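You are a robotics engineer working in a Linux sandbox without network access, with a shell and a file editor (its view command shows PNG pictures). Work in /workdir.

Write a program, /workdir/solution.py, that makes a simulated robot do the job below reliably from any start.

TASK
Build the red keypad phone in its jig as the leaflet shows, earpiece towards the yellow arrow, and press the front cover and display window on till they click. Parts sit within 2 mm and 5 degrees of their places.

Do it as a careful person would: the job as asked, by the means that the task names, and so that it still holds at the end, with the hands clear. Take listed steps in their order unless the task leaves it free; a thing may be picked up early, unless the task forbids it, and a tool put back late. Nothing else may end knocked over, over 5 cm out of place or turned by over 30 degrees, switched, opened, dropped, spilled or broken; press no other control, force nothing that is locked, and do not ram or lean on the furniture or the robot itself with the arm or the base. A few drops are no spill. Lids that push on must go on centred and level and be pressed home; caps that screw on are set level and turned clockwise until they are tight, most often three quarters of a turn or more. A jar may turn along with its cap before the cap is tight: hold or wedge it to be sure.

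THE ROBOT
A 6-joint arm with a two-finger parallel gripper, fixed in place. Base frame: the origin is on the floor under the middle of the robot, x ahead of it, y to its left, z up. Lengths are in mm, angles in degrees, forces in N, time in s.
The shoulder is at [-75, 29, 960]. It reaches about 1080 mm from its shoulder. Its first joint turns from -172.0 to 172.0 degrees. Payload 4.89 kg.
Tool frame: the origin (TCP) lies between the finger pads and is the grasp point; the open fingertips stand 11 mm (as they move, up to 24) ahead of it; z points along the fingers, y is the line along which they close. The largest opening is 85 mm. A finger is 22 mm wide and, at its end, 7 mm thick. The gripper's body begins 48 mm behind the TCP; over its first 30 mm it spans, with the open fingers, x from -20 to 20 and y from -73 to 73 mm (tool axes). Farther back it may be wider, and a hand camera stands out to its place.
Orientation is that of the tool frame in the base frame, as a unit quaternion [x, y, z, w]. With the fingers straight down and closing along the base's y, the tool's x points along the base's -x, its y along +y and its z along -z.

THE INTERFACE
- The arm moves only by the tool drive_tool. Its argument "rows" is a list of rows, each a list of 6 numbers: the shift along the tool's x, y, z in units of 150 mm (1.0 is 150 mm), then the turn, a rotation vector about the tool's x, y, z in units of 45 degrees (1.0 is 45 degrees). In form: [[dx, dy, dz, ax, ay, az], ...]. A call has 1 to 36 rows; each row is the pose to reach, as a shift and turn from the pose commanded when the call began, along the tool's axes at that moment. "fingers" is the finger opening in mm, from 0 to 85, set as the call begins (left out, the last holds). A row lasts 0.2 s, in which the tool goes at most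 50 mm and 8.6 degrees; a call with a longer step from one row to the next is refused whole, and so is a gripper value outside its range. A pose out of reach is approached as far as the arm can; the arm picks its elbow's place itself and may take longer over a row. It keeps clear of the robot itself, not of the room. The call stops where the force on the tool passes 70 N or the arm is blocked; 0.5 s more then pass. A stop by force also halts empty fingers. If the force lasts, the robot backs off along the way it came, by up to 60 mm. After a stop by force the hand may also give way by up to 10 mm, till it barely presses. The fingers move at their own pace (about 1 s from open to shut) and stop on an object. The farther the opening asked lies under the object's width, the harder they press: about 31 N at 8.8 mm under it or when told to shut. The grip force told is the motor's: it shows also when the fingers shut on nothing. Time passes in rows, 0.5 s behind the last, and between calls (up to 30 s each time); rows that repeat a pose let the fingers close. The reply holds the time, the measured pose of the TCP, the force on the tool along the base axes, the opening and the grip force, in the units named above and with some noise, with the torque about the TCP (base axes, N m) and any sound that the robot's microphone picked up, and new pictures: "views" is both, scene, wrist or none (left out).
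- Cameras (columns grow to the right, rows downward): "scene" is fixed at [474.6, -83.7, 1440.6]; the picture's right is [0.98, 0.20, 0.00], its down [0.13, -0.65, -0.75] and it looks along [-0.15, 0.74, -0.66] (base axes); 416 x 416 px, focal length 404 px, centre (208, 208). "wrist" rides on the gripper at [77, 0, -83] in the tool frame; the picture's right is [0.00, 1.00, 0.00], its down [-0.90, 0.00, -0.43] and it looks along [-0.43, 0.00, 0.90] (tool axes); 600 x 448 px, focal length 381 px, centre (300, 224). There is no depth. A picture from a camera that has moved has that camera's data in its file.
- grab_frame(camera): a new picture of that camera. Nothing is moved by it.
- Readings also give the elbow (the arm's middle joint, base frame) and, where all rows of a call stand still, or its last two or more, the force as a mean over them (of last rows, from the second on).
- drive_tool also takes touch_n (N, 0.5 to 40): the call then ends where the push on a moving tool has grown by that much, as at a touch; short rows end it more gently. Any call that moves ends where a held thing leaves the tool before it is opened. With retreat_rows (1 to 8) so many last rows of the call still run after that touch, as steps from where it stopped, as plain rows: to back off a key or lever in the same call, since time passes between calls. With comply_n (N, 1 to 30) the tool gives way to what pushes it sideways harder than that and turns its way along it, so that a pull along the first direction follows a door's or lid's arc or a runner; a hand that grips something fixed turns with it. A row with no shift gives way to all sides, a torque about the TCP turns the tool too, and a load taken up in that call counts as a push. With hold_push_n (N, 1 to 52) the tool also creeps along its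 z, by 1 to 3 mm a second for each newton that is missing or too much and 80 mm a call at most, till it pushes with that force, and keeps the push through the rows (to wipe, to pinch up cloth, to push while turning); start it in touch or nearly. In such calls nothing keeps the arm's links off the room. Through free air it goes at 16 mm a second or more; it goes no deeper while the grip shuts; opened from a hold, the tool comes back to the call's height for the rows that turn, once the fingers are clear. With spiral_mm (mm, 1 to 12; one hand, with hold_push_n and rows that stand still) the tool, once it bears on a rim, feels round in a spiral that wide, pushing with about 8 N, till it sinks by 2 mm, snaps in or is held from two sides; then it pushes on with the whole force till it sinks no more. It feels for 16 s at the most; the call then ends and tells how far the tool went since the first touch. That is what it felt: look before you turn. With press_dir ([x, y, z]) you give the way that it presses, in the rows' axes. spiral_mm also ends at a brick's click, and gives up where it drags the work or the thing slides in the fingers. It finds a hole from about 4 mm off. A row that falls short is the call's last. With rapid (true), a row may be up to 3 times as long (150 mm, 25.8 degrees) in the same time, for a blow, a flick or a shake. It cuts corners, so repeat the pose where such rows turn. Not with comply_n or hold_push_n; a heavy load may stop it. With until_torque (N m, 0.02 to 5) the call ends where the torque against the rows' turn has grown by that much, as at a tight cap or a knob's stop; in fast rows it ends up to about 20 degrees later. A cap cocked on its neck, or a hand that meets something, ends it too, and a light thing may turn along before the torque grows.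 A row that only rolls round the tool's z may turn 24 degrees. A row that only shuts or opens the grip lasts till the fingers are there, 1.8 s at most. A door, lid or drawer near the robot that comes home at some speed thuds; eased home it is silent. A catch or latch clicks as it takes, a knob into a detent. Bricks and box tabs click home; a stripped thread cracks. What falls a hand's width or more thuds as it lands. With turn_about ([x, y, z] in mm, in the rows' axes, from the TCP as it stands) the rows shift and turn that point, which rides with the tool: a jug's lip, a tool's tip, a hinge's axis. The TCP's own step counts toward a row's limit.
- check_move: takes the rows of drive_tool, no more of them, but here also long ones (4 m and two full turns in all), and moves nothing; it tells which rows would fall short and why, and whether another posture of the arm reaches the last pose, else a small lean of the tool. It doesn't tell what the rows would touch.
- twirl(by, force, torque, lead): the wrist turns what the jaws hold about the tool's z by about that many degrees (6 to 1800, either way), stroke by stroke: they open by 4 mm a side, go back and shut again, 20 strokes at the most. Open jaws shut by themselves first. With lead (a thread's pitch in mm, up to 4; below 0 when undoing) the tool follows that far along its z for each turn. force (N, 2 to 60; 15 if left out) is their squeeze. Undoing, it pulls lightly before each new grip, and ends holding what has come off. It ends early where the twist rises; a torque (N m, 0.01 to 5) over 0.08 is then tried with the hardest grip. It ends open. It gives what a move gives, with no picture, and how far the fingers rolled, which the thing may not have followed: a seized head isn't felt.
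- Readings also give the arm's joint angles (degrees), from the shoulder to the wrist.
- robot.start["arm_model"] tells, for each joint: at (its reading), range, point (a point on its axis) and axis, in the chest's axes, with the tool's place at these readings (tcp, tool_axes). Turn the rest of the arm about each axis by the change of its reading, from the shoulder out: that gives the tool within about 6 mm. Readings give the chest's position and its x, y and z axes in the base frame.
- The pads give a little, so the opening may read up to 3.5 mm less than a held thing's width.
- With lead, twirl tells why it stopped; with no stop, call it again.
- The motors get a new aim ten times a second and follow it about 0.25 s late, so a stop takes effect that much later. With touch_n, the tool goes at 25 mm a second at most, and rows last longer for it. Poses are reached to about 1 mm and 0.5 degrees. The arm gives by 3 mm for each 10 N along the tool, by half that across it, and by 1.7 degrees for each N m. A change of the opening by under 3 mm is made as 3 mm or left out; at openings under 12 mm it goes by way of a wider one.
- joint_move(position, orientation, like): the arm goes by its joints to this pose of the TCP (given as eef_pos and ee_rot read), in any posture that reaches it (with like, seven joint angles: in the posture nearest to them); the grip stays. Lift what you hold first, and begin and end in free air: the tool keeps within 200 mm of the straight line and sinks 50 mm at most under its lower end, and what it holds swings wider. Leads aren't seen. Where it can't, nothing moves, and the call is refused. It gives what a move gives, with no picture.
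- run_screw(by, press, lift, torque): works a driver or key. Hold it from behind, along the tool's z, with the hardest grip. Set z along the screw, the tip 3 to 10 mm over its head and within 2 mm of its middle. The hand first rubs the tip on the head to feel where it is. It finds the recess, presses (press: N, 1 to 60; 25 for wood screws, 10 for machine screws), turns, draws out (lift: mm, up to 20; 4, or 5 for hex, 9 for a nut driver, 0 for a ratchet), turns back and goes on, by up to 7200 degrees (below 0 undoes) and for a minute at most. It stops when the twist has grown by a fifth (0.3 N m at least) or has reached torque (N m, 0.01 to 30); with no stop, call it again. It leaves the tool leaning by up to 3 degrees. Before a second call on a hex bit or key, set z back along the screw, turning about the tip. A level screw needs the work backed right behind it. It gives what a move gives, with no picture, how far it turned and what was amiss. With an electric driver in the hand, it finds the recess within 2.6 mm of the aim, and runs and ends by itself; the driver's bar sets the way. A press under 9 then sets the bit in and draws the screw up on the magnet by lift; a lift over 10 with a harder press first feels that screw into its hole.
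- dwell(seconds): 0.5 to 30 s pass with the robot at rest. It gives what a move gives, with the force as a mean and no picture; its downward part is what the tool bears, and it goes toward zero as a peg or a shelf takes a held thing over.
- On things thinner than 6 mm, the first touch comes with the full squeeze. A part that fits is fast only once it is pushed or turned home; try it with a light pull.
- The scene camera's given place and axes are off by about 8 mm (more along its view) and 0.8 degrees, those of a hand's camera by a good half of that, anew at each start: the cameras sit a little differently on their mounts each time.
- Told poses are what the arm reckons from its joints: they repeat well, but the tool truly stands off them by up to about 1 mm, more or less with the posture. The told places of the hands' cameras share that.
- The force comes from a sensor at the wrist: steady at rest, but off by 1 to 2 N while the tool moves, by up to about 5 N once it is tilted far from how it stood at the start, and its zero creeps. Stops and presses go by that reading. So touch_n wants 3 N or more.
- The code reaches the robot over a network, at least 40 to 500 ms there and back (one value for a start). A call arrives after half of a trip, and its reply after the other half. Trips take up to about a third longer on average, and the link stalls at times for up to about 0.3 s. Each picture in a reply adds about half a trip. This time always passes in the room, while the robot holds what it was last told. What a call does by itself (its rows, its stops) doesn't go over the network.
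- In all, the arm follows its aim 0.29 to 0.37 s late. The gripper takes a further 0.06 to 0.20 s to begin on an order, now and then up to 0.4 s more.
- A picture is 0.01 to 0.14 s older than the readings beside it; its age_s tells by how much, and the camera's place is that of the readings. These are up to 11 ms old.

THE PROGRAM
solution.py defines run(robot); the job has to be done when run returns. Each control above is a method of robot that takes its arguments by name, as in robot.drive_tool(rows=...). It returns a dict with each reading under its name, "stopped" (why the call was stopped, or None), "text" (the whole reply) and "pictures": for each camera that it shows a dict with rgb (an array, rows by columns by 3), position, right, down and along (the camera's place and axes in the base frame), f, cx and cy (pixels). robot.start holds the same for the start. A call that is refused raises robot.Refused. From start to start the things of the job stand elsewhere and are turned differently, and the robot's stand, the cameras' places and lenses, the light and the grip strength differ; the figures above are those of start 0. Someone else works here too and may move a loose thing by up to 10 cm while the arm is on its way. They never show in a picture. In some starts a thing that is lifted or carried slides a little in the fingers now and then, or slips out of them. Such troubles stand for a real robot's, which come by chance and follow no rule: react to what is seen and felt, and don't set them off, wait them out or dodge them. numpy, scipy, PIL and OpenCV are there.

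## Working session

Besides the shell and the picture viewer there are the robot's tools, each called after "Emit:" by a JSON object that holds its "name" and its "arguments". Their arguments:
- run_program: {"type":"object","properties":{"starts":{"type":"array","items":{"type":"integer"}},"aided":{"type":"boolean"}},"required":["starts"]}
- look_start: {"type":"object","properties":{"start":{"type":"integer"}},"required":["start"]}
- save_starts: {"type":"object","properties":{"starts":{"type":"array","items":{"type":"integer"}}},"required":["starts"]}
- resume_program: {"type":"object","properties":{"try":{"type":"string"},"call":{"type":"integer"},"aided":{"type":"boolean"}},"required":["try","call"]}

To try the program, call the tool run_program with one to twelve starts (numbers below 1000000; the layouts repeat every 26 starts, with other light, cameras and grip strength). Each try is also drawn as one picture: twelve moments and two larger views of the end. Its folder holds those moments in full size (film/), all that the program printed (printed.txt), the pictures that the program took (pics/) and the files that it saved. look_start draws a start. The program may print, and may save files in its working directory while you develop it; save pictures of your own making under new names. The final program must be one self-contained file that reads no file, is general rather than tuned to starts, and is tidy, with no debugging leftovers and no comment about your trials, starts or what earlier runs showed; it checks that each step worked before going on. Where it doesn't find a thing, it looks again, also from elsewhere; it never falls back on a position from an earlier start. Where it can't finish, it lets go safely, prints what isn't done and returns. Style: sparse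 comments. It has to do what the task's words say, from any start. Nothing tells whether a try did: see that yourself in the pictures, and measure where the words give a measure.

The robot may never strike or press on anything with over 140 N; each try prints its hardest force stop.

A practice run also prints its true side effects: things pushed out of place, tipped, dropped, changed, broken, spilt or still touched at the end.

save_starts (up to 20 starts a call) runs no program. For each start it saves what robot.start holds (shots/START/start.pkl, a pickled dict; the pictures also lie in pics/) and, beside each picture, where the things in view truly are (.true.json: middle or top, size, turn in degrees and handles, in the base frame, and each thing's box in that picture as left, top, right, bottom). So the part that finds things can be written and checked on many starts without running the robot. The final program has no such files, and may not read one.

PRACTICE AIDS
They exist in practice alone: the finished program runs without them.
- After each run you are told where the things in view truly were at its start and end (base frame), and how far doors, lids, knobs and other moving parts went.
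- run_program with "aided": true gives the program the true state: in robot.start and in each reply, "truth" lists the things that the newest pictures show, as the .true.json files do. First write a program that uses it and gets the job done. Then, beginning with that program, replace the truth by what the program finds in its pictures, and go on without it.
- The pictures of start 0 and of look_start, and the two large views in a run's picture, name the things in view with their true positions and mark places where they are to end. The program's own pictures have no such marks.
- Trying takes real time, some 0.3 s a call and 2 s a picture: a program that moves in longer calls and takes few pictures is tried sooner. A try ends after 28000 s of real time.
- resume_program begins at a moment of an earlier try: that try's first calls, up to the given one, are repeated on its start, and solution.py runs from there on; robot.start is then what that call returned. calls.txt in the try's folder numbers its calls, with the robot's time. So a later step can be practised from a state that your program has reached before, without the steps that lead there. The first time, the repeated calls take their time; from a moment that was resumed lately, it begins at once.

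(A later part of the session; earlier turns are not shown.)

View /tmp/a.png

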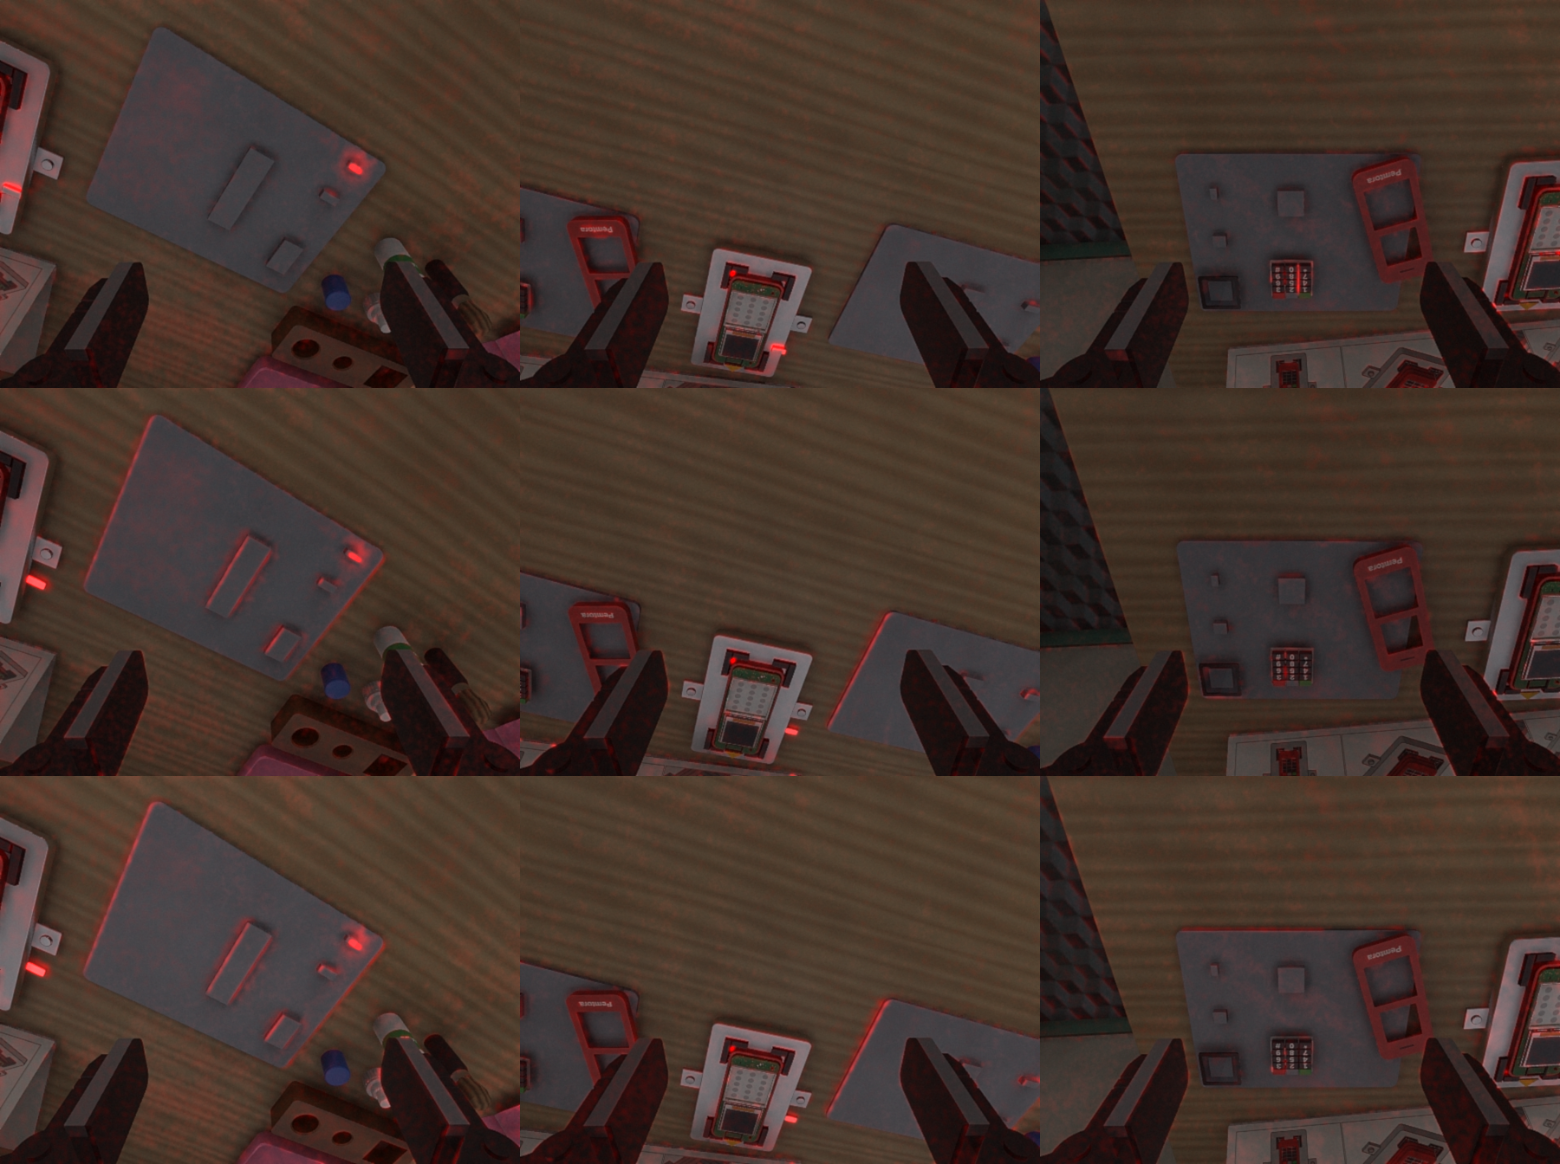

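```bash
cd /workdir && ls && wc -l dev/p*.py && cat dev/build.sh dev/multi.sh && cat dev/p4_job.py
```

```text
bp.py
dev
pics
runs
shots
solution.py
start0
tab.py
  399 dev/p1_models.py
  267 dev/p2_vision.py
  158 dev/p3_hand.py
  740 dev/p4_job.py
 1564 total
#!/bin/bash
# dev/build.sh [final]
cd /workdir
if [ "$1" = final ]; then cat dev/p[1-9]_*.py | grep -v '  #D$' > solution.py; else cat dev/p[1-9]_*.py dev/dbg.py > solution.py; fi
python -m pyflakes solution.py 2>/dev/null; python -c "import ast;ast.parse(open('solution.py').read())"; wc -l solution.py
#!/bin/bash
# dev/multi.sh exp.py RUN:STEP:CALL ...   one solution that serves several resumes (chosen by the robot's time)
cd /workdir
cat dev/p[1-9]_*.py dev/dbg.py $1 > solution.py; shift
python - "$@" >> solution.py <<'P'
import sys
c=[]
for a in sys.argv[1:]:
    r,k,n=a.split(':')
    t=[float(l.split()[1]) for l in open(f'/workdir/runs/{r}/calls.txt') if l.split()[0]==n][0]
    c.append((t,r,int(k)))
print(f'''def run(robot):
    global RUN
    _,r,k=min({c},key=lambda c:abs(c[0]-robot.start['time_s']))
    RUN=r;go(restore(robot,'/workdir/runs/%s/state%d.pkl'%(r,k)),k)''')
P
tail -3 solution.py
# --------------------------------------------------------------------- job

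JIG, SHELL, BOARD, KEYS = jig_model(), shell_model(), board_model(), keys_model()
COVER, WINDOW = cover_model(), window_model()
TABLE, TRAY, STAND = -12.0, -7.0, 0.0
SURE = 0.38
TURN_FROM, TURN_TO = 52, -26
USUAL_VIEWS = ((-240, -60), (0, -150), (230, -60))
WIDER_VIEWS = ((330, -20), (250, -190), (80, -250), (0, 0), (-130, -250), (-320, -190), (-330, -20))

# onto, seat: the thing that takes the part, and where on it.  turn, aside, tip: the tool's yaw on the
# part, its offset, and the fingertips' height over the part's bottom.  span: the width gripped.
# hover, release: the part's height over its seat when it is lined up, and the lowest that it is taken to.
# touch: the opening and the height at which the fingertips may bear on it.
Step = namedtuple('Step', 'model onto seat turn aside tip span hover release touch')
STEPS = [
    Step(SHELL, JIG, (0, 0, 0), -90, (0, 0), 2.8, 54, 7, -1.5, (0, 2)),
    Step(battery_model(), SHELL, (0, -14, 2), 0, (0, 0), 2.1, 52, 5, -1.5, (0, 5.4)),
    Step(aerial_model(), SHELL, (5, -51, 2), 0, (0, 0), 1.6, 11, 6.5, 0, (0, 5.4)),
    Step(speaker_model(), SHELL, (-9, 29, 2), 180, (1, 0), 1.9, 20, 6, 3.8, (0, 5.4)),
    Step(motor_model(), SHELL, (14, 29, 2), 180, (-2.5, 0), 2.0, 16, 6, -1.5, (0, 5.4)),
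    Step(BOARD, SHELL, (0, 0, 8), -90, (0, 0), -1.5, 48, 7, -1.5, (0, 4.2)),
    Step(display_model(), BOARD, (0, 23.5, 1.5), -90, (0, 0), 0.7, 38, 5, -1.5, (0, 4.4)),
    Step(earpiece_model(), BOARD, (2.1, 52.4, 1.5), -90, (0, 3.8), 0.9, 16, 5.5, -1.5, (0, 4.1)),
    Step(KEYS, BOARD, (0, -23.5, 1.5), -90, (0, 0), 3.2, 38.8, 5, -1.5, None),
    Step(COVER, SHELL, (0, 0, 8), -90, (0, 0), 3.5, 54, 8, -1.5, (42, 8.7)),
    Step(WINDOW, COVER, (0, 23.5, 7), -90, (0, 0), 0.1, 40, 4.5, -1.5, (26, 3)),
]
OVERTURNED = {step.model: overturned_models(step.model, colour)
              for step, colour in zip(STEPS, (None, None, 'orange', 'dark', 'blue', None, None, 'silver')) if colour}
LEANS = range(-36, 45, 4)
SQUARE = np.array([(x, y, 0) for x, y in product(np.linspace(-1, 1, 25), repeat=2)])

# play: how much wider the open fingers stand.  depth: how far they reach down the part's sides.
Grasp = namedtuple('Grasp', 'tool span lean final play depth merit', defaults=(0, 0, 0))


def middle(model, pose):
    return place(pose, (0, 0, model.size[2] / 2))


def level(pose, z=None):
    return frame(*pose[:2, 3], pose[2, 3] if z is None else z, yaw_of(pose))


def lies_within(model, where, pose, margin=0):
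    return (np.abs(place(inverse(where), pose[:3, 3])[:2]) < model.size[:2] / 2 + margin).all()


def nearest_alike(model, pose, yaw):
    """Of the poses in which a symmetric part looks the same, the one nearest to a yaw."""
    turn = wrap(yaw - yaw_of(pose))
    return pose @ frame(yaw=round(turn / model.period) * model.period if model.period else turn)


def tool_on_part(turn, aside, tip, span, lean=0.0):
    """The tool's pose on a part; a leaning finger grips with its lowest corner."""
    towards_corner = np.sign(lean) * np.interp(abs(lean), (4, 12, 30, 45), (0, 7, 8, 11))
    tool = tool_pose((*aside, 0), turn, lean) @ rigid((towards_corner, 0, -finger_reach(span)))
    low = min(place(tool, (x, 0, finger_reach(span)))[2] for x in (-11, 11))
    return shifted(tool, (0, 0, tip - low))


def grasp_at(turn, aside, tip, span, lean, final):
    return Grasp(tool_on_part(turn, aside, tip, span, lean), span, lean, final)


def quality(seen):
    return seen.support * min(seen.colour, 0.75) * min(1.0, seen.seen / 0.5)


class Job:
    def __init__(self, robot):
        self.robot = robot
        self.hand = Hand(robot)
        self.jig = None
        self.built = {}
        self.survey, self.before, self.changes = [], [], []
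        self.origins, self.hints, self.blocked, self.drags = [], [], [], []
        self.held, self.clearness = np.eye(4), 0.0
        self.last, self.spot = None, None

    # ---- looking

    def aim_at(self, point, yaw, distance, lean=0.0, roll=0.0, aside=0.0):
        """The tool's pose for a view of a point, from farther off where tall things may stand."""
        tool = tool_pose((0, 0, 0), yaw, lean, roll)
        tool = shifted(tool, point - place(tool @ CAMERA_ON_TOOL, (aside, 0, distance)))
        tool = self.hand.within_reach(tool, point)
        if self.jig is not None and distance < 300:
            ends = place(inverse(self.jig) @ tool, ((0, -50, 12), (0, 50, 12), (95, 0, -65)))
            if (ends[:, 2] < np.interp(np.hypot(*ends[:, :2].T), (200, 330, 410, 440), (0, 66, 70, 105))).any():
                return self.aim_at(point, yaw, distance + 10, lean, roll, aside)
        return tool

    def go(self, goal, **options):
        """Travels to a pose, over everything that lies on the table."""
        start = self.hand.aim
        goals = [goal]
        if self.jig is not None and norm(goal[:2, 3] - start[:2, 3]) > 25:
            top = self.jig[2, 3] + 85
            goals = [self.hand.within_reach(shifted(p, (0, 0, top - p[2, 3])))
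                     for p in (start, goal) if p[2, 3] < top - 1] + goals
        self.hand.travel(*goals, **options)

    def look_at(self, *where, **how):
        self.go(self.aim_at(*where, **how), fingers=85)
        return self.hand.look()

    def facing(self, point):
        """The tool's yaw that puts the camera on the robot's side of a point."""
        x, y = (self.hand.base - point)[:2]
        return np.degrees(np.arctan2(y, x))

    def look_down(self, point, distance=300, turn=0):
        return self.look_at(point, self.facing(point) + turn, distance)

    def jig_guesses(self):
        picture = self.robot.start['pictures']['scene']
        for _ in range(2):
            found = [(score, pose) for z in (700, 760, 820) for score, pose in search(JIG, View(picture), z, 2)
                     if norm(pose[:2, 3] - self.hand.base[:2]) < 1100]
            log('scene', [round(s, 2) for s, _ in found])  #D
            yield from distinct(found, 120)[:3]
            picture = self.robot.grab_frame(camera='scene')['pictures']['scene']

    def find_jig(self):
        for guess in self.jig_guesses():
            view = self.look_down(guess[:3, 3], 330)
            _, pose = seek(JIG, view, guess[2, 3] + np.arange(-96, 97, 12), around=guess[:3, 3], radius=150)
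            seen = fit(JIG, guess if pose is None else pose, [view], FREE, reach=5)
            ways = [seen.pose, seen.pose @ frame(yaw=180)]
            yellow = [likeness(view.sample(view.project(place(p, (0, 76, 1.5)))[None, None]), 'yellow').item()
                      for p in ways]
            log('jig', fs(seen), 'arrow', yellow)  #D
            if seen.support > 0.45 and seen.colour > 0.45 and max(yellow) > 2 * min(yellow):
                self.jig = level(ways[int(np.argmax(yellow))])
                if self.measure_jig(view):
                    return
        raise Trouble('the jig was not found')

    def sight_jig(self, view):
        """The jig as one view shows it, wherever the camera's offset has put it."""
        found = [pose for _, pose in search(JIG, view, self.jig[2, 3], 1, self.jig[:3, 3], 35)]
        starts = [self.jig] + [pose @ frame(yaw=180 * (pose[:2, 0] @ self.jig[:2, 0] < 0)) for pose in found]
        return max((fit(JIG, start, [view], FREE, reach=7) for start in starts), key=lambda seen: seen.support)

    def measure_jig(self, far):
        """Feels the jig's height and looks at it from all sides, which also tells how the camera sits."""
        hand, yaw = self.hand, self.facing(self.jig[:3, 3])
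        views = [far, self.look_at(self.jig[:3, 3], yaw, 170)]
        self.jig = level(self.sight_jig(views[1]).pose)
        centre = self.jig[:3, 3]
        self.go(tool_pose(centre + (0, 0, finger_reach(20) + 26), yaw_of(self.jig) - 90), fingers=20, rest=3)
        if not hand.lower(52):
            raise Trouble('the jig is not where it was seen')
        height = hand.pose[2, 3] - finger_reach(hand.opening)
        hand.rise(30)
        for turn, lean, roll in ((-80, 0, 0), (-80, 22, 0), (0, 10, -20), (0, -18, 0), (0, 10, 20),
                                 (80, 22, 0), (80, 0, 0)):
            views.append(self.look_at(centre, yaw + turn, 185, lean, roll))
        for _ in range(2):
            sightings = [(view, self.sight_jig(view)) for view in views]
            log('   ', np.array([f.support for _, f in sightings]))  #D
            best = max(seen.support for _, seen in sightings)
            sightings = [(view, seen) for view, seen in sightings if seen.support > 0.8 * best]
            hand.mount, self.jig, error = calibrate(sightings, height)
            log('mount', twist(hand.mount), ps(self.jig), error, 'touch', height)  #D
            if len(sightings) > 6 and error < 2:
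                hand.table = self.jig[2, 3] + TABLE
                return True
            for view in views:
                view.camera = view.told @ hand.mount
        return False

    def things(self, but=None):
        return [(JIG, self.jig)] + [(m, p) for m, p in self.built.items() if m is not but]

    def on_jig(self, pose, margin=0):
        return lies_within(JIG, self.jig, pose, margin)

    def registered(self, view, others):
        """The view, moved so that the jig shows just where it is known to be."""
        seen = fit(JIG, self.jig, [view], (1.5, 1.5, 0.3, 0.05, 0.05, 0.2), self.things()[1:] + others, 1.5)
        if seen.support < 0.55: log('    reg', twist(inverse(self.jig) @ seen.pose), '%.2f' % seen.support)  #D
        if seen.support > 0.35:
            view.camera, view.tool = (self.jig @ inverse(seen.pose) @ p for p in (view.camera, view.tool))
        return view

    def follow(self, base, views, others):
        """Keeps up with a part that has shifted within its play."""
        if base in self.built:
            seen = fit(base, self.built[base], views, (0.5, 0.5, 0.05, 0.02, 0.02, 0.4), self.things(base) + others, 1)
            log('    base', twist(inverse(self.built[base]) @ seen.pose), 's%.2f c%.2f v%.2f' % seen[1:4])  #D
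            if seen.support > 0.45 and seen.seen > 0.15:
                self.built[base] = seen.pose

    # ---- finding a part

    def look_round(self, places, turn=0):
        return [self.look_down(place(self.jig, (x, y, TRAY)), turn=turn) for x, y in places]

    def on_table(self, pose):
        """Whether a pose lies in the work area before the leaflet."""
        x, y, _ = place(inverse(self.jig), pose[:3, 3])
        return abs(x) < 480 and -360 < y < 115

    def vacated(self, pose, within):
        return any(norm(pose[:2, 3] - origin[:2, 3]) < within for origin in self.origins)

    def hits(self, model, views, heights=(TABLE, STAND), **where):
        found = [(score, pose) for view in views for z in heights
                 for score, pose in search(model, view, self.jig[2, 3] + z, 3, **where)
                 if score > 0.2 and self.on_table(pose) and (self.last is not None or not self.on_jig(pose))]
        found.sort(key=lambda hit: -hit[0])  #D
        log('  hits', [(round(s, 2), place(inverse(self.jig), p[:3, 3]).round().tolist()) for s, p in found[:5]])  #D
        return distinct(found, 20)

    def traces(self):
        """The places where the table has changed since the part was first looked for."""
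        self.changes = [(view, change_map(old, view, self.jig[2, 3] + TRAY))
                        for old, view in zip(self.before, self.survey)]
        found = []
        for view, change in self.changes:
            smooth = cv2.GaussianBlur(change, (0, 0), 3)
            peaks = np.argwhere((smooth == cv2.dilate(smooth, np.ones((15, 15)))) & (smooth > 1))[:, ::-1]
            found += [(smooth[y, x], frame(*view.ground([(x, y)], self.jig[2, 3])[0], yaw_of(self.jig)))
                      for x, y in peaks[view.inside(peaks, 6)]]
        log('  traces', [(round(float(s), 1), place(inverse(self.jig), p[:3, 3]).round().tolist()) for s, p in sorted(found, key=lambda h: -h[0])[:6]])  #D
        return list(filter(self.on_table, distinct(found, 20)))

    def guesses(self, model, afresh):
        """Places to look for a part: where it was, then near there, then all over the table."""
        if afresh or not self.survey:
            self.survey = self.look_round(USUAL_VIEWS)
        known = [] if self.last is None else [self.last]
        if afresh or not known:
            found = self.hits(model, self.survey, (TABLE, TRAY) if model in (SHELL, COVER) else (STAND,))
            known = [pose for pose in found if not self.vacated(pose, 15)][:1] + known
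        yield from known
        for pose in known:
            yield from self.hits(model, [self.look_down(pose[:3, 3], 290)], around=pose[:3, 3], radius=160)[:3]
        self.survey = self.look_round(USUAL_VIEWS)
        yield from self.hints + self.traces()[:5]
        yield from self.hits(model, self.survey)[:4]
        yield from self.hits(model, self.look_round(WIDER_VIEWS, 25))[:5]

    def is_new(self, shape, pose):
        """Whether a plain shape lies where the part was set down, or where something other than its stand is new."""
        if self.staged(pose):
            return True
        if self.vacated(pose, 5) and pose[2, 3] < self.jig[2, 3] + STAND - 1.5:
            return False
        return any(view.sample(view.project(place(pose, shape.spots))[None], change).mean() > 1.3
                   for view, change in self.changes)

    def staged(self, pose):
        return self.spot is not None and norm(pose[:3, 3] - self.spot[:3, 3]) < 35

    def buried(self, shape, pose):
        """Whether a pose would put much of a part inside the jig or the phone."""
        points = place(pose @ frame(z=shape.size[2] / 2 - 0.5), SQUARE * (shape.size / 2 - 1))
        relief = Relief(self.things(), pose[:3, 3], shape.size.max(), self.hand.table)
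        return (relief.under(points, 0) > points[:, 2]).mean() > 0.3
< truncated lines 302-494 >
..., 3]
            if -0.85 < high < 0.3:
                break
            hand.move(shifted(hand.aim, (0, 0, -0.6 * np.sign(high))), rest=1)
        log('  at', touched, 'high', hand.pose[2, 3] - goal[2, 3])  #D
        if hand.pose[2, 3] - goal[2, 3] > max(1.3, grasp.depth - 2):
            raise Trouble('something is in the way of the fingers')
        x, _, z, _, pitch, _ = twist(inverse(hand.pose) @ pose @ grasp.tool)
        self.held = rigid((x, 0, z), (0, pitch, 0)) @ inverse(grasp.tool)
        if not hand.grip(grasp.span):
            log('  missed', hand.opening, hand.reading['grip_force'])  #D
            raise Trouble('the fingers missed it')
        view = hand.look()
        self.held = shifted(self.held, (0, 0, (inverse(view.tool) @ pose)[2, 3] - self.held[2, 3]))
        seen = self.fit_held(model, view, others, (2, 0.12, 0.05), (0.2, 0.4, 0.3), 2.5)
        log('  gripped', hand.opening, hand.reading['grip_force'], twist(inverse(view.tool) @ seen.pose @ grasp.tool), 's%.2f c%.2f v%.2f' % seen[1:4])  #D
        self.held, self.clearness = inverse(view.tool) @ seen.pose, seen.support
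        hand.rise(8, pace=4, rest=0, touch_n=15)

    def carry(self, goal):
        """Brings the held part to a pose, over everything that lies on the table."""
        hand = self.hand
        top = max(self.jig[2, 3] + 20, goal[2, 3])
        way = [hand.within_reach(shifted(p, (0, 0, max(0, top - p[2, 3]))) @ inverse(self.held), p[:3, 3])
               for p in (hand.aim @ self.held, goal)]
        hand.travel(*way, goal @ inverse(self.held), pace=30)

    def free_spot(self, step, shape, grasp):
        """A bare place on the table before the jig, from which the part can be taken as it has to be held."""
        view = self.look_down(place(self.jig, (0, -180, TABLE)))
        smooth = cv2.GaussianBlur(view.rgb, (0, 0), 1.5)
        points = place(self.jig, SQUARE * 60 + (0, -190, TABLE))
        table = np.median(view.sample(view.project(points)[None], smooth)[0], 0)

        def clutter(spot):
            points = place(spot, SQUARE * (shape.size / 2 + (22 if shape is step.model else 40)))
            colours = view.sample(view.project(points)[None], smooth)[0]
            off = np.log((colours.clip(0) + 10) / (table + 10))
            odd = (np.ptp(off, axis=1) > 0.2) | (np.abs(off.mean(1)) > 0.45) | ~view.visible(points, [])
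            return odd.mean() + norm(spot[:3, 3] - self.jig[:3, 3]) / 1e4

        final = self.final_grasps(step, shape)[0]
        yaws = (0, 45, -45, 90, -90) if shape is step.model else (50, 65, 80)
        spots = [self.jig @ frame(x, y, TABLE, yaw) for yaw in yaws
                 for y in (-140, -165, -190, -215, -240) for x in (0, -25, 25, -50, 50)]
        spots = [spot for spot in spots if self.can_take(spot, grasp) and self.can_take(spot, final)]
        if not spots:
            raise Trouble('there is no place to set it down')
        self.spot = min(spots, key=clutter)
        log('  spot', twist(inverse(self.jig) @ self.spot), clutter(self.spot))  #D
        return self.spot

    def set_down(self, pose):
        self.carry(shifted(pose, (0, 0, 14)))
        self.hand.lower(20)
        self.last = level(self.hand.pose @ self.held, self.jig[2, 3] + TABLE)
        self.hand.let_go()

    def turn_over(self, shape, pose):
        """Gives the held part nearly a quarter turn, always the same way round, and lets it tip the rest."""
        self.set_down(level(pose) @ turned_about(middle(shape, np.eye(4)), (TURN_TO - TURN_FROM, 0, 0)))

    def drag(self, shape, pose):
        """Slides a part that gives no hold towards more room, under the shut fingertips; tells whether it could."""
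        hand, relief = self.hand, self.relief_round(shape, pose)
        top = place(pose, (0, 0, shape.size[2]))
        in_vain = self.drags + [(marks.mean(0) - top) * 15 / shape.size.max() for marks in self.blocked]

        def crowding(way):
            heights = [(relief.under(points, 0.5) - points[:, 2]).clip(0, 3).mean()
                       for points in (place(pose, SQUARE * (shape.size / 2 + margin)) + share * way
                                      for margin, share in ((0, 0.3), (0, 0.6), (0, 1), (12, 1)))]
            return sum(heights) + sum(max(0, way @ old) for old in in_vain) / 150

        ways = sorted(disc(15, sides=8) @ level(self.jig)[:3, :2].T, key=crowding)
        tools = [frame(*top, yaw_of(self.jig)) @ tool_on_part(turn, (0, 0), 0, 0, lean) @ frame(x)
                 for lean, x in ((0, 0), (0, 7), (0, -7), (20, 3), (40, 0)) for turn in range(0, 360, 30)]
        for way, tool in product(ways[:3], tools):
            points = place(tool, finger_points(0, 0)) + np.linspace(0, way, 4)[:, None]
            if (relief.under(points, 1) < points[..., 2] - 0.5).all() and self.can_work(tool):
                log('  drag', self.jig[:3, :3].T @ way, ps(tool))  #D
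                self.drags.append(way)
                self.go(shifted(tool, (0, 0, 12)), fingers=0, rest=3)
                if hand.lower(15, pace=1):
                    start = shifted(hand.aim, (0, 0, -0.5))
                    hand.move(start, shifted(start, way), pace=2, rest=1, touch_n=12)
                    log('  dragged', hand.pose[:3, 3] - tool[:3, 3], hand.reading['ft_force'])  #D
                hand.rise(16, pace=6)
                return True
        return False

    # ---- putting in

    def seat_of(self, step):
        base = self.jig if step.onto is JIG else self.built[step.onto]
        return base @ frame(*step.seat)

    def in_hand(self, step):
        """Where the held part is, as seen beside the jig, in the axes of its seat."""
        model, view = step.model, self.hand.look()
        view = self.registered(view, [(model, view.tool @ self.held)])
        seen = self.fit_held(model, view, self.things(), (1.5, 0.1, 0.05), (0.2, 0.4, 0.3), 2.5)
        moved = twist(inverse(view.tool @ self.held) @ seen.pose)  #D
        if norm((seen.pose - view.tool @ self.held)[:3, 3]) > 0.5 or seen.support < self.clearness - 0.1:
            slid = self.fit_held(model, view, self.things(), (0.6, 0.15, 4), (0.3, 4, 0.5), 8)
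            log('  slid?', moved, twist(inverse(view.tool @ self.held) @ slid.pose), 's%.2f vs %.2f' % (slid.support, seen.support))  #D
            seen = slid if slid.support > seen.support - 0.03 else seen
            self.held, self.clearness = inverse(view.tool) @ seen.pose, seen.support
        self.follow(step.onto, [view], [(model, seen.pose)])
        log('  held', moved, 's%.2f c%.2f v%.2f' % seen[1:4], 'off', twist(inverse(self.seat_of(step)) @ seen.pose))  #D
        return inverse(self.seat_of(step)) @ seen.pose

    def line_up(self, step):
        """Steers the held part over its seat; the arm itself moves in steps of about a millimetre."""
        hand = self.hand
        for attempt in range(6):
            pose = self.in_hand(step)
            error = twist(inverse(pose) @ frame(z=step.hover))
            miss = np.hypot(norm(error[:2]), np.radians(error[5]) * step.model.size.max() / 4)
            if miss < 0.4 + 0.08 * attempt and abs(error[2]) < 1.5:
                return
            error *= 1.0 if norm(error[:3]) > 1.5 else 0.6
            hand.move(hand.aim @ self.held @ rigid(error[:3], error[3:]) @ inverse(self.held), pace=5, rest=1)
            hand.resync(2.5, 1.0)

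    def put_in(self, step):
        hand = self.hand
        self.carry(shifted(self.seat_of(step), (0, 0, step.hover + 7)))
        for again in (True, True, False):
            self.line_up(step)
            height = (hand.pose @ self.held)[2, 3] - self.seat_of(step)[2, 3]
            hand.lower(height - step.release, 7 if step.span > 53 else 3.5, 1)
            log('  down', hand.reading['ft_force'])  #D
            pose = self.in_hand(step)
            if not again or pose[2, 3] < 1.25 or np.abs(pose[:2, 3]).max() < (0.8 if step.touch else 0.2):
                break
            hand.rise(max(step.hover - pose[2, 3], 2), pace=3)
        self.last = self.seat_of(step) @ level(pose, 0)
        hand.let_go()

    def feel(self, step, pose):
        """Sets the fingertips on a part; tells how far above its seated height it is."""
        opening, height = step.touch
        lean = self.final_grasps(step, step.model)[0].lean
        top = level(pose, self.seat_of(step)[2, 3]) @ tool_on_part(step.turn, step.aside, height, opening, lean)
        self.go(shifted(top, (0, 0, 10)), fingers=opening, rest=3)
        self.hand.lower(13, pace=1)
        log('  FEEL', self.hand.pose[2, 3] - top[2, 3])  #D
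        return self.hand.pose[2, 3] - top[2, 3]

    def nudge(self, step, pose, rise):
        """Slides a part that rides on the rim of its pocket over it, under a light push."""
        hand = self.hand
        start = shifted(hand.aim, (0, 0, -np.clip(rise, 0, 1.6)))
        goal = level(self.seat_of(step), 0) @ inverse(level(pose, 0)) @ start
        ring = [shifted(goal, (x, y, 0)) for x, y in disc(1.5, sides=8)]
        hand.move(start, goal, *ring, ring[0], goal, pace=1, rest=1)
        log('  nudged', hand.pose[2, 3] - start[2, 3], hand.reading['ft_force'])  #D

    def press(self):
        """Pushes on till the catch is heard; tells whether the part went home."""
        hand, start = self.hand, self.hand.pose
        heard = False
        for _ in range(18):
            stopped = hand.move(shifted(hand.aim, (0, 0, -2)), pace=1, rest=2)
            log('  press', hand.pose[2, 3] - start[2, 3], hand.reading['ft_force'], sounds(hand))  #D
            if heard or stopped or hand.reading['ft_force'][2] > 42:
                break
            heard = any(sound in hand.reading['text'] for sound in ('snap', 'click'))
        hand.move(start, pace=5)
        return heard

    def settled(self, step, pose):
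        """For a part at its seat: checks that it is home, and helps it if it is not."""
        model, hand = step.model, self.hand
        off = twist(inverse(self.seat_of(step)) @ pose)
        log('  CHECK', off)  #D
        centred = np.abs(off[:2]).max() < 1.3 and abs(off[5]) < min(4, 200 / model.size.max())
        if step.touch is None:
            return centred and off[2] < 1.1 and tilt_of(pose) < 2.4
        rise = self.feel(step, pose)
        if model in (COVER, WINDOW):
            home = centred and -1.2 < rise < 2.4 and self.press()
        else:
            home = centred and -1.5 < rise < 0.8
        if not home:
            self.nudge(step, pose, rise)
        hand.rise(14, pace=7)
        return home

    def shift(self, step, shape, pose, final=True):
        """Takes a part and brings it one stage on: into its seat, onto its next side, or to a free spot."""
        self.blocked = [marks for marks in self.blocked if norm(marks.mean(0) - pose[:3, 3]) < shape.size.max() + 20]
        grasp = self.best_grasp(step, shape, pose, final)
        poor = grasp.merit < 2 and grasp.lean != TURN_FROM
        due = len(self.blocked) + 2 if poor else (len(self.blocked) - 1) // 2
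        if len(self.drags) < due and self.drag(shape, pose):
            return
        points = place(pose @ grasp.tool, finger_points(grasp.span, grasp.play))
        self.blocked.append(points[points[:, 2] < points[:, 2].min() + 3])
        spot = None if grasp.final else self.free_spot(step, shape, grasp)
        self.take(shape, pose, grasp)
        if not grasp.final:
            self.set_down(spot)
        elif shape is step.model:
            self.put_in(step)
        else:
            self.turn_over(shape, pose)
        self.blocked, self.drags = [], []

    def uncover(self, pose):
        """Sets the cover aside, if a part that is lost or has fallen may lie in one of its openings."""
        step = next(step for step in STEPS if step.model is COVER)
        for guess in [guess for guess in self.hits(COVER, self.survey, (TRAY,)) if not self.on_jig(guess)][:1]:
            if pose is None or lies_within(COVER, guess, pose) and pose[2, 3] < guess[2, 3] + 6.5:
                _, cover = self.inspect(step, guess)
                if cover is not None:
                    self.shift(step, COVER, cover, final=False)
                    self.hints = [cover @ frame(y=y) for y in (23.5, -23.5)]
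                    self.last, self.spot = self.hints[0] if pose is None else pose, None
                    return True
        return False

    def fit_part(self, step):
        """Brings one part home, from wherever it lies or comes to lie."""
        log('==', step.model.name); dump(self, step)  #D
        self.last, self.spot = None, None
        self.before, self.changes, self.hints, self.blocked, self.drags = [], [], [], [], []
        if step.model in OVERTURNED:
            self.before = self.survey = self.look_round(USUAL_VIEWS)
        failures = nudges = 0
        for _ in range(28):
            try:
                shape, pose = self.locate(step, failures % 4 == 3)
                astray = pose is None or failures and not self.on_jig(pose)
                if astray and step.model.size.max() < 41 and not self.hints and self.uncover(pose):
                    continue
                if pose is None:
                    break
                off = twist(inverse(self.seat_of(step)) @ pose)
                if shape is step.model and norm(off[:2]) < 4.5 and abs(off[5]) < 15 and nudges < 3:
                    if self.settled(step, pose):
                        self.built[shape] = level(pose, self.seat_of(step)[2, 3])
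                        return
                    nudges += 1
                    if step.touch:
                        continue
                nudges = 0
                self.shift(step, shape, pose)
                failures = 0
            except Trouble as trouble:
                print('%s: %s' % (step.model.name, trouble))
                log('  TROUBLE', ps(self.hand.pose))  #D
                failures += 1
                self.back_off(isinstance(trouble, Slip))
        raise Trouble('the %s could not be fitted' % step.model.name)

    def back_off(self, slipped=False):
        """Sets down whatever is held, and takes the hand up."""
        hand = self.hand
        if hand.holding or slipped:
            self.last = level(hand.pose @ self.held, self.jig[2, 3])
        if hand.holding:
            hand.holding = False
            hand.lower(80, pace=3)
        hand.let_go()


def run(robot):
    job = Job(robot)
    try:
        job.find_jig()
        for step in STEPS:
            job.fit_part(step)
        print('The phone is built.')
    except (Trouble, robot.Refused) as trouble:
        missing = ', '.join(step.model.name for step in STEPS if step.model not in job.built)
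        print('Stopped: %s. Not fitted: %s.' % (trouble, missing))
    try:
        if job.hand.holding:
            job.back_off()
        job.hand.rise(110)
    except (Trouble, robot.Refused) as trouble:
        print('The hand could not be taken clear: %s.' % trouble)
```

```bash
cd /workdir && sed -n 250,460p dev/p4_job.py
```

```text
        if self.staged(pose):
            return True
        if self.vacated(pose, 5) and pose[2, 3] < self.jig[2, 3] + STAND - 1.5:
            return False
        return any(view.sample(view.project(place(pose, shape.spots))[None], change).mean() > 1.3
                   for view, change in self.changes)

    def staged(self, pose):
        return self.spot is not None and norm(pose[:3, 3] - self.spot[:3, 3]) < 35

    def buried(self, shape, pose):
        """Whether a pose would put much of a part inside the jig or the phone."""
        points = place(pose @ frame(z=shape.size[2] / 2 - 0.5), SQUARE * (shape.size / 2 - 1))
        relief = Relief(self.things(), pose[:3, 3], shape.size.max(), self.hand.table)
        return (relief.under(points, 0) > points[:, 2]).mean() > 0.3

    def merit(self, step, shape, seen):
        """How far to trust a fit; a small part is easily mistaken away from its stand and its seat."""
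        pose = seen.pose
        if seen.support < 0.4 or seen.colour < 0.4:
            return min(quality(seen), 0.2)
        usual = self.last is None or any(norm(pose[:3, 3] - where[:3, 3]) < 5
                                         for where in (self.origins[-1], self.seat_of(step)))
        if step.model not in OVERTURNED or usual and shape is step.model:
            return quality(seen)
        if not usual and self.buried(shape, pose):
            return 0.0
        if shape is step.model:
            return quality(seen) if self.is_new(shape, pose) else quality(seen) - 0.14
        doubt = 0.03 + 0.003 * tilt_of(pose) + 0.001 * (shape.roll % 90)
        return quality(seen) - doubt if self.is_new(shape, pose) else 0.0

    def best_fit(self, step, shape, guess, views, others):
        """The shape's best fit near a guess, with its merit."""
        def laid(pose):
            slack = (30, 30, 4, 6, 6, 30) if shape.roll is None else (30, 30, 2, 1, 1, 30)
            seen = fit(shape, pose, views, slack, others, 3 + shape.size.max() / 30)
            return self.merit(step, shape, seen), seen.pose

        def best(fits):
            return max(fits, key=lambda scored: scored[0])

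        heights = self.jig[2, 3] + np.array((TABLE, TRAY, STAND, 5) + ((10, 16) if others else ()))
        fits = [laid(guess)]
        for z in sorted(heights, key=lambda z: abs(z - guess[2, 3])):
            fits += [laid(pose) for _, pose in search(shape, views[0], z, 1 + 2 * (shape.roll is not None),
                                                      guess[:3, 3], 30)]
            if best(fits)[0] > SURE:
                break
        else:
            start = best(fits)[1]
            fits += [laid(start @ turned_about(middle(shape, np.eye(4)), (*tilt, 0)))
                     for tilt in np.r_[disc(12, sides=4), disc(24, sides=8)]]
        pose = best(fits)[1]
        return best(fits + [laid(pose), laid(pose @ frame(yaw=shape.period / 2))])

    def laid_out(self):
        """The yaw of a round part, which is kept as it was laid out, square to the key mat beside it."""
        return yaw_of((self.hits(KEYS, self.survey, (STAND,)) + [self.jig])[0] if self.last is None else self.last)

    def inspect(self, step, guess):
        """The shape that the part shows and its pose, from two close views of a place, if it is there."""
        model, others = step.model, []
        near = self.on_jig(guess, 15)
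        square = yaw_of(self.jig) if near or model.period else self.laid_out()
        guess = nearest_alike(model, guess, square)
        yaw = yaw_of(self.jig) - 90 if near else yaw_of(guess) + step.turn
        if abs(wrap(yaw - self.facing(guess[:3, 3]))) > 100:
            yaw += 180
        distance = max(160 + 0.3 * model.size.max(), 0 if near else 188 + self.jig[2, 3] - guess[2, 3])
        views = [self.look_at(middle(model, guess), yaw, distance, aside=aside) for aside in (-42, 42)]
        if near:
            views = [self.registered(view, [(model, guess)]) for view in views]
            self.follow(step.onto, views, [(model, guess)])
            others = self.things()
        fits = {model: self.best_fit(step, model, guess, views, others)}
        if fits[model][0] < SURE and (self.changes or self.staged(guess)):
            for shape in OVERTURNED.get(model, ()):
                fits[shape] = self.best_fit(step, shape, guess, views, others)
        shape = max(fits, key=lambda shape: fits[shape][0])
        merit, pose = fits[shape]
        log('  inspect', ps(pose), 'q%.2f' % merit, place(inverse(self.jig), pose[:3, 3]), shape.roll, np.array([m for m, _ in fits.values()]))  #D
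        if merit < 0.25:
            return None, None
        z = min(self.jig[2, 3] + np.array([TABLE, TRAY, STAND]), key=lambda z: abs(z - pose[2, 3]))
        if not near and abs(z - pose[2, 3]) < 1.6 and np.radians(tilt_of(pose)) * shape.size[:2].min() < 1.2:
            pose = fit(shape, level(pose, 0.6 * z + 0.4 * pose[2, 3]), views, (3, 3, 0.02, 0.05, 0.05, 3), reach=1).pose
        return shape, nearest_alike(shape, pose, square if shape is model or self.spot is None else yaw_of(self.spot))

    def locate(self, step, afresh):
        for guess in self.guesses(step.model, afresh):
            shape, pose = self.inspect(step, guess)
            if shape:
                if self.last is None:
                    self.origins.append(pose)
                self.last = pose
                return shape, pose
        return None, None

    # ---- taking

    def can_work(self, tool):
        """Whether the arm reaches a pose and the air above it, with wrist and camera clear of the leaflet."""
        _, y, z = place(inverse(self.jig) @ tool, ((0, 0, -WRIST_TO_TCP), (95, 0, -65))).T
        clear = (y + (70, 0) < 110 + 0.7 * z).all()
        return clear and all(self.hand.reaches(shifted(tool, (0, 0, up))) for up in (0, 25))

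    def can_take(self, pose, grasp):
        return self.can_work(pose @ grasp.tool)

    def final_grasps(self, step, shape):
        """The grasps with which a part can be put in its seat or, if it lies overturned, be turned over."""
        if shape is not step.model:
            return [grasp_at(90, (0, 0), 0.5, shape.size[0], TURN_FROM, True)]
        backs = (0, 12, 24) if shape.size[1] > 100 else (0,)
        grasps = [grasp_at(step.turn, np.add(step.aside, (0, -back)), step.tip - 0.1 * abs(lean), step.span, lean, True)
                  for lean in (0, -2, 2, -4, 4, -5, 5, -6, 6, -8, 8, -10, 10) for back in backs]
        grasps = [grasp for grasp in grasps if self.can_take(self.seat_of(step), grasp)]
        if not grasps:
            raise Trouble('its seat is out of reach')
        return [grasp for grasp in grasps if abs(grasp.lean) <= max(4, abs(grasps[0].lean))]

    def other_grasps(self, step, shape):
        """Grasps that only serve to bring a part to a free spot, in one list for each width gripped."""
        size, tip = shape.size[:2], max(0.5, shape.size[2] / 2 - 2.5)
        if shape is step.model:
            size = size + step.span - size[int(step.turn % 180 == 0)]
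            tip = step.tip if shape.size[2] > 7 else min(step.tip, 0.5)
        for across in (0, 90) if shape.period else range(0, 180, 15):
            along, span = size if across == 0 else size[::-1]
            limit = max(along / 2 + 7 if along < 30 else 0.35 * along, 10) if shape.period else 10
            if span < 60:
                tools = [tool_on_part(0, (0, 0), tip, span, lean) for lean in LEANS]
                moves = [frame(yaw=turn) @ frame(x) for turn in (across, across + 180)
                         for x in np.linspace(-limit, limit, 15 if shape.period else 9)]
                yield [Grasp(move @ tool, span, lean, False) for move in moves for tool, lean in zip(tools, LEANS)]

    def rated(self, shape, pose, grasps, relief):
        """Grasps of one width, raised clear of what stands round the part, each with its merit."""
        span, tools = grasps[0].span, np.array([grasp.tool for grasp in grasps])
        ahead = tools[0, :3, :3] @ (0, 1, 0)
        across = np.cross(ahead, (0, 0, 1))
        half = abs(across @ shape.size) / 2 - 0.5 if shape.period else 1.5
        depths = np.arange(0.1, min(shape.size[2], 5), 0.2)
        section = np.linspace(-half, half, 2 * max(round(half / 1.5), 1) + 1)[:, None, None] * across
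        section = place(pose, section + (shape.size[2] - depths)[:, None] * (0, 0, 1))
        tools = pose @ tools
        local = np.einsum('ncdk,nkj->ncdj', section - tools[:, None, None, :3, 3], tools[:, :3, :3])
        off_centre = np.abs(local[:, :, 0, 0].mean(1)) / max(half, 10)
        effort = 0.008 * np.abs([grasp.lean for grasp in grasps]) + 0.3 * off_centre

        def depth(rise):
            raised = local - (rise[:, None] * tools[:, 2, :3])[:, None, None]
            held = 0.2 * ((np.abs(raised[..., 0]) < 10.5) & (raised[..., 2] < finger_reach(span))).sum(2)
            return np.minimum(held[:, 2:], held[:, :-2]).max(1)

        for play, tight in ((11, 0), (6, 0.05), (3, 0.2)):
            points = np.einsum('nij,mj->nmi', tools[:, :3, :3], finger_points(span, play)) + tools[:, None, :3, 3]
            rises = [(relief.under(points, margin) + 0.2 - points[..., 2]).max(1).clip(0) for margin in (1, 2.5)]
            deep, safe = map(depth, rises)
            low = points[..., 2] < points[..., 2].min(1, keepdims=True) + 3
            doubt = sum((relief.overlap(points, marks) * low).sum(1) for marks in self.blocked)
            merits = np.interp(deep, (0, 2, 3, 5), (-12, 1, 3.2, 3.6)) + 0.15 * safe.clip(0, 3) - effort - tight - doubt
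            merits += grasps[0].final * np.where(rises[0] < 0.3, 1.2, 0.5)
            for grasp, rise, held, merit in zip(grasps, rises[0], deep, merits):
                tool = grasp.tool.copy()
                tool[:3, 3] += rise * pose[2, :3]
                yield grasp._replace(tool=tool, play=play, depth=held, merit=merit)

    def relief_round(self, shape, pose):
        floor = pose[2, 3] - np.abs(pose[2, :2]) @ shape.size[:2] / 2
        floor = floor if floor < self.jig[2, 3] + STAND - 3 else self.jig[2, 3] + TRAY
        return Relief(self.things(), pose[:3, 3], shape.size.max() / 2 + 35, floor)

    def best_grasp(self, step, shape, pose, final=True):
        """The grasp within reach that gets the best hold on a part where it lies."""
        ways, finals = list(self.other_grasps(step, shape)), self.final_grasps(step, shape)
        if final and shape is step.model:
            ways.append(finals)
        elif final and self.staged(pose) and not self.blocked and self.can_take(pose, finals[0]):
            ways = [finals]
        relief = self.relief_round(shape, pose)
        rated = [grasp for way in ways for grasp in self.rated(shape, pose, way, relief)]
        for grasp in sorted(rated, key=lambda grasp: -grasp.merit):
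            if self.can_take(pose, grasp):
                log('  grasp', twist(inverse(FINGERS_DOWN) @ grasp.tool)[:3], 'yaw', yaw_of(grasp.tool), *grasp[1:])  #D
                return grasp
        raise Trouble('it is out of reach')

    def fit_held(self, model, view, others, shift, turn, reach):
        """Fits the held part, with its slack given along and about the tool's axes."""
        axes = np.abs(self.held[:3, :3].T)
        return fit(model, view.tool @ self.held, [view], np.r_[axes @ shift, axes @ turn], others, reach)

    def take(self, model, pose, grasp):
        hand, others = self.hand, self.things() if self.on_jig(pose, 15) else []
        above = (0, 0, 19 - min(grasp.depth, 5))
        self.go(shifted(pose @ grasp.tool, above), fingers=grasp.span + grasp.play, rest=2)
        seen = fit(model, pose, [hand.look()], (3, 3, 0.05, 0.2, 0.2, 2), others, 2.5)
        log('  before', twist(inverse(pose) @ seen.pose), 's%.2f c%.2f v%.2f' % seen[1:4])  #D
        if seen.support < 0.35 or seen.colour < 0.2:
            raise Trouble('it is no longer where it was seen')
        pose = seen.pose
        goal = pose @ grasp.tool
        hand.travel(shifted(goal, above), rest=0)
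        touched = hand.lower(hand.pose[2, 3] - goal[2, 3], pace=2.5)
        for _ in range(0 if touched else 4):
            high = hand.pose[2, 3] - goal[2, 3]
            if -0.85 < high < 0.3:
                break
            hand.move(shifted(hand.aim, (0, 0, -0.6 * np.sign(high))), rest=1)
```

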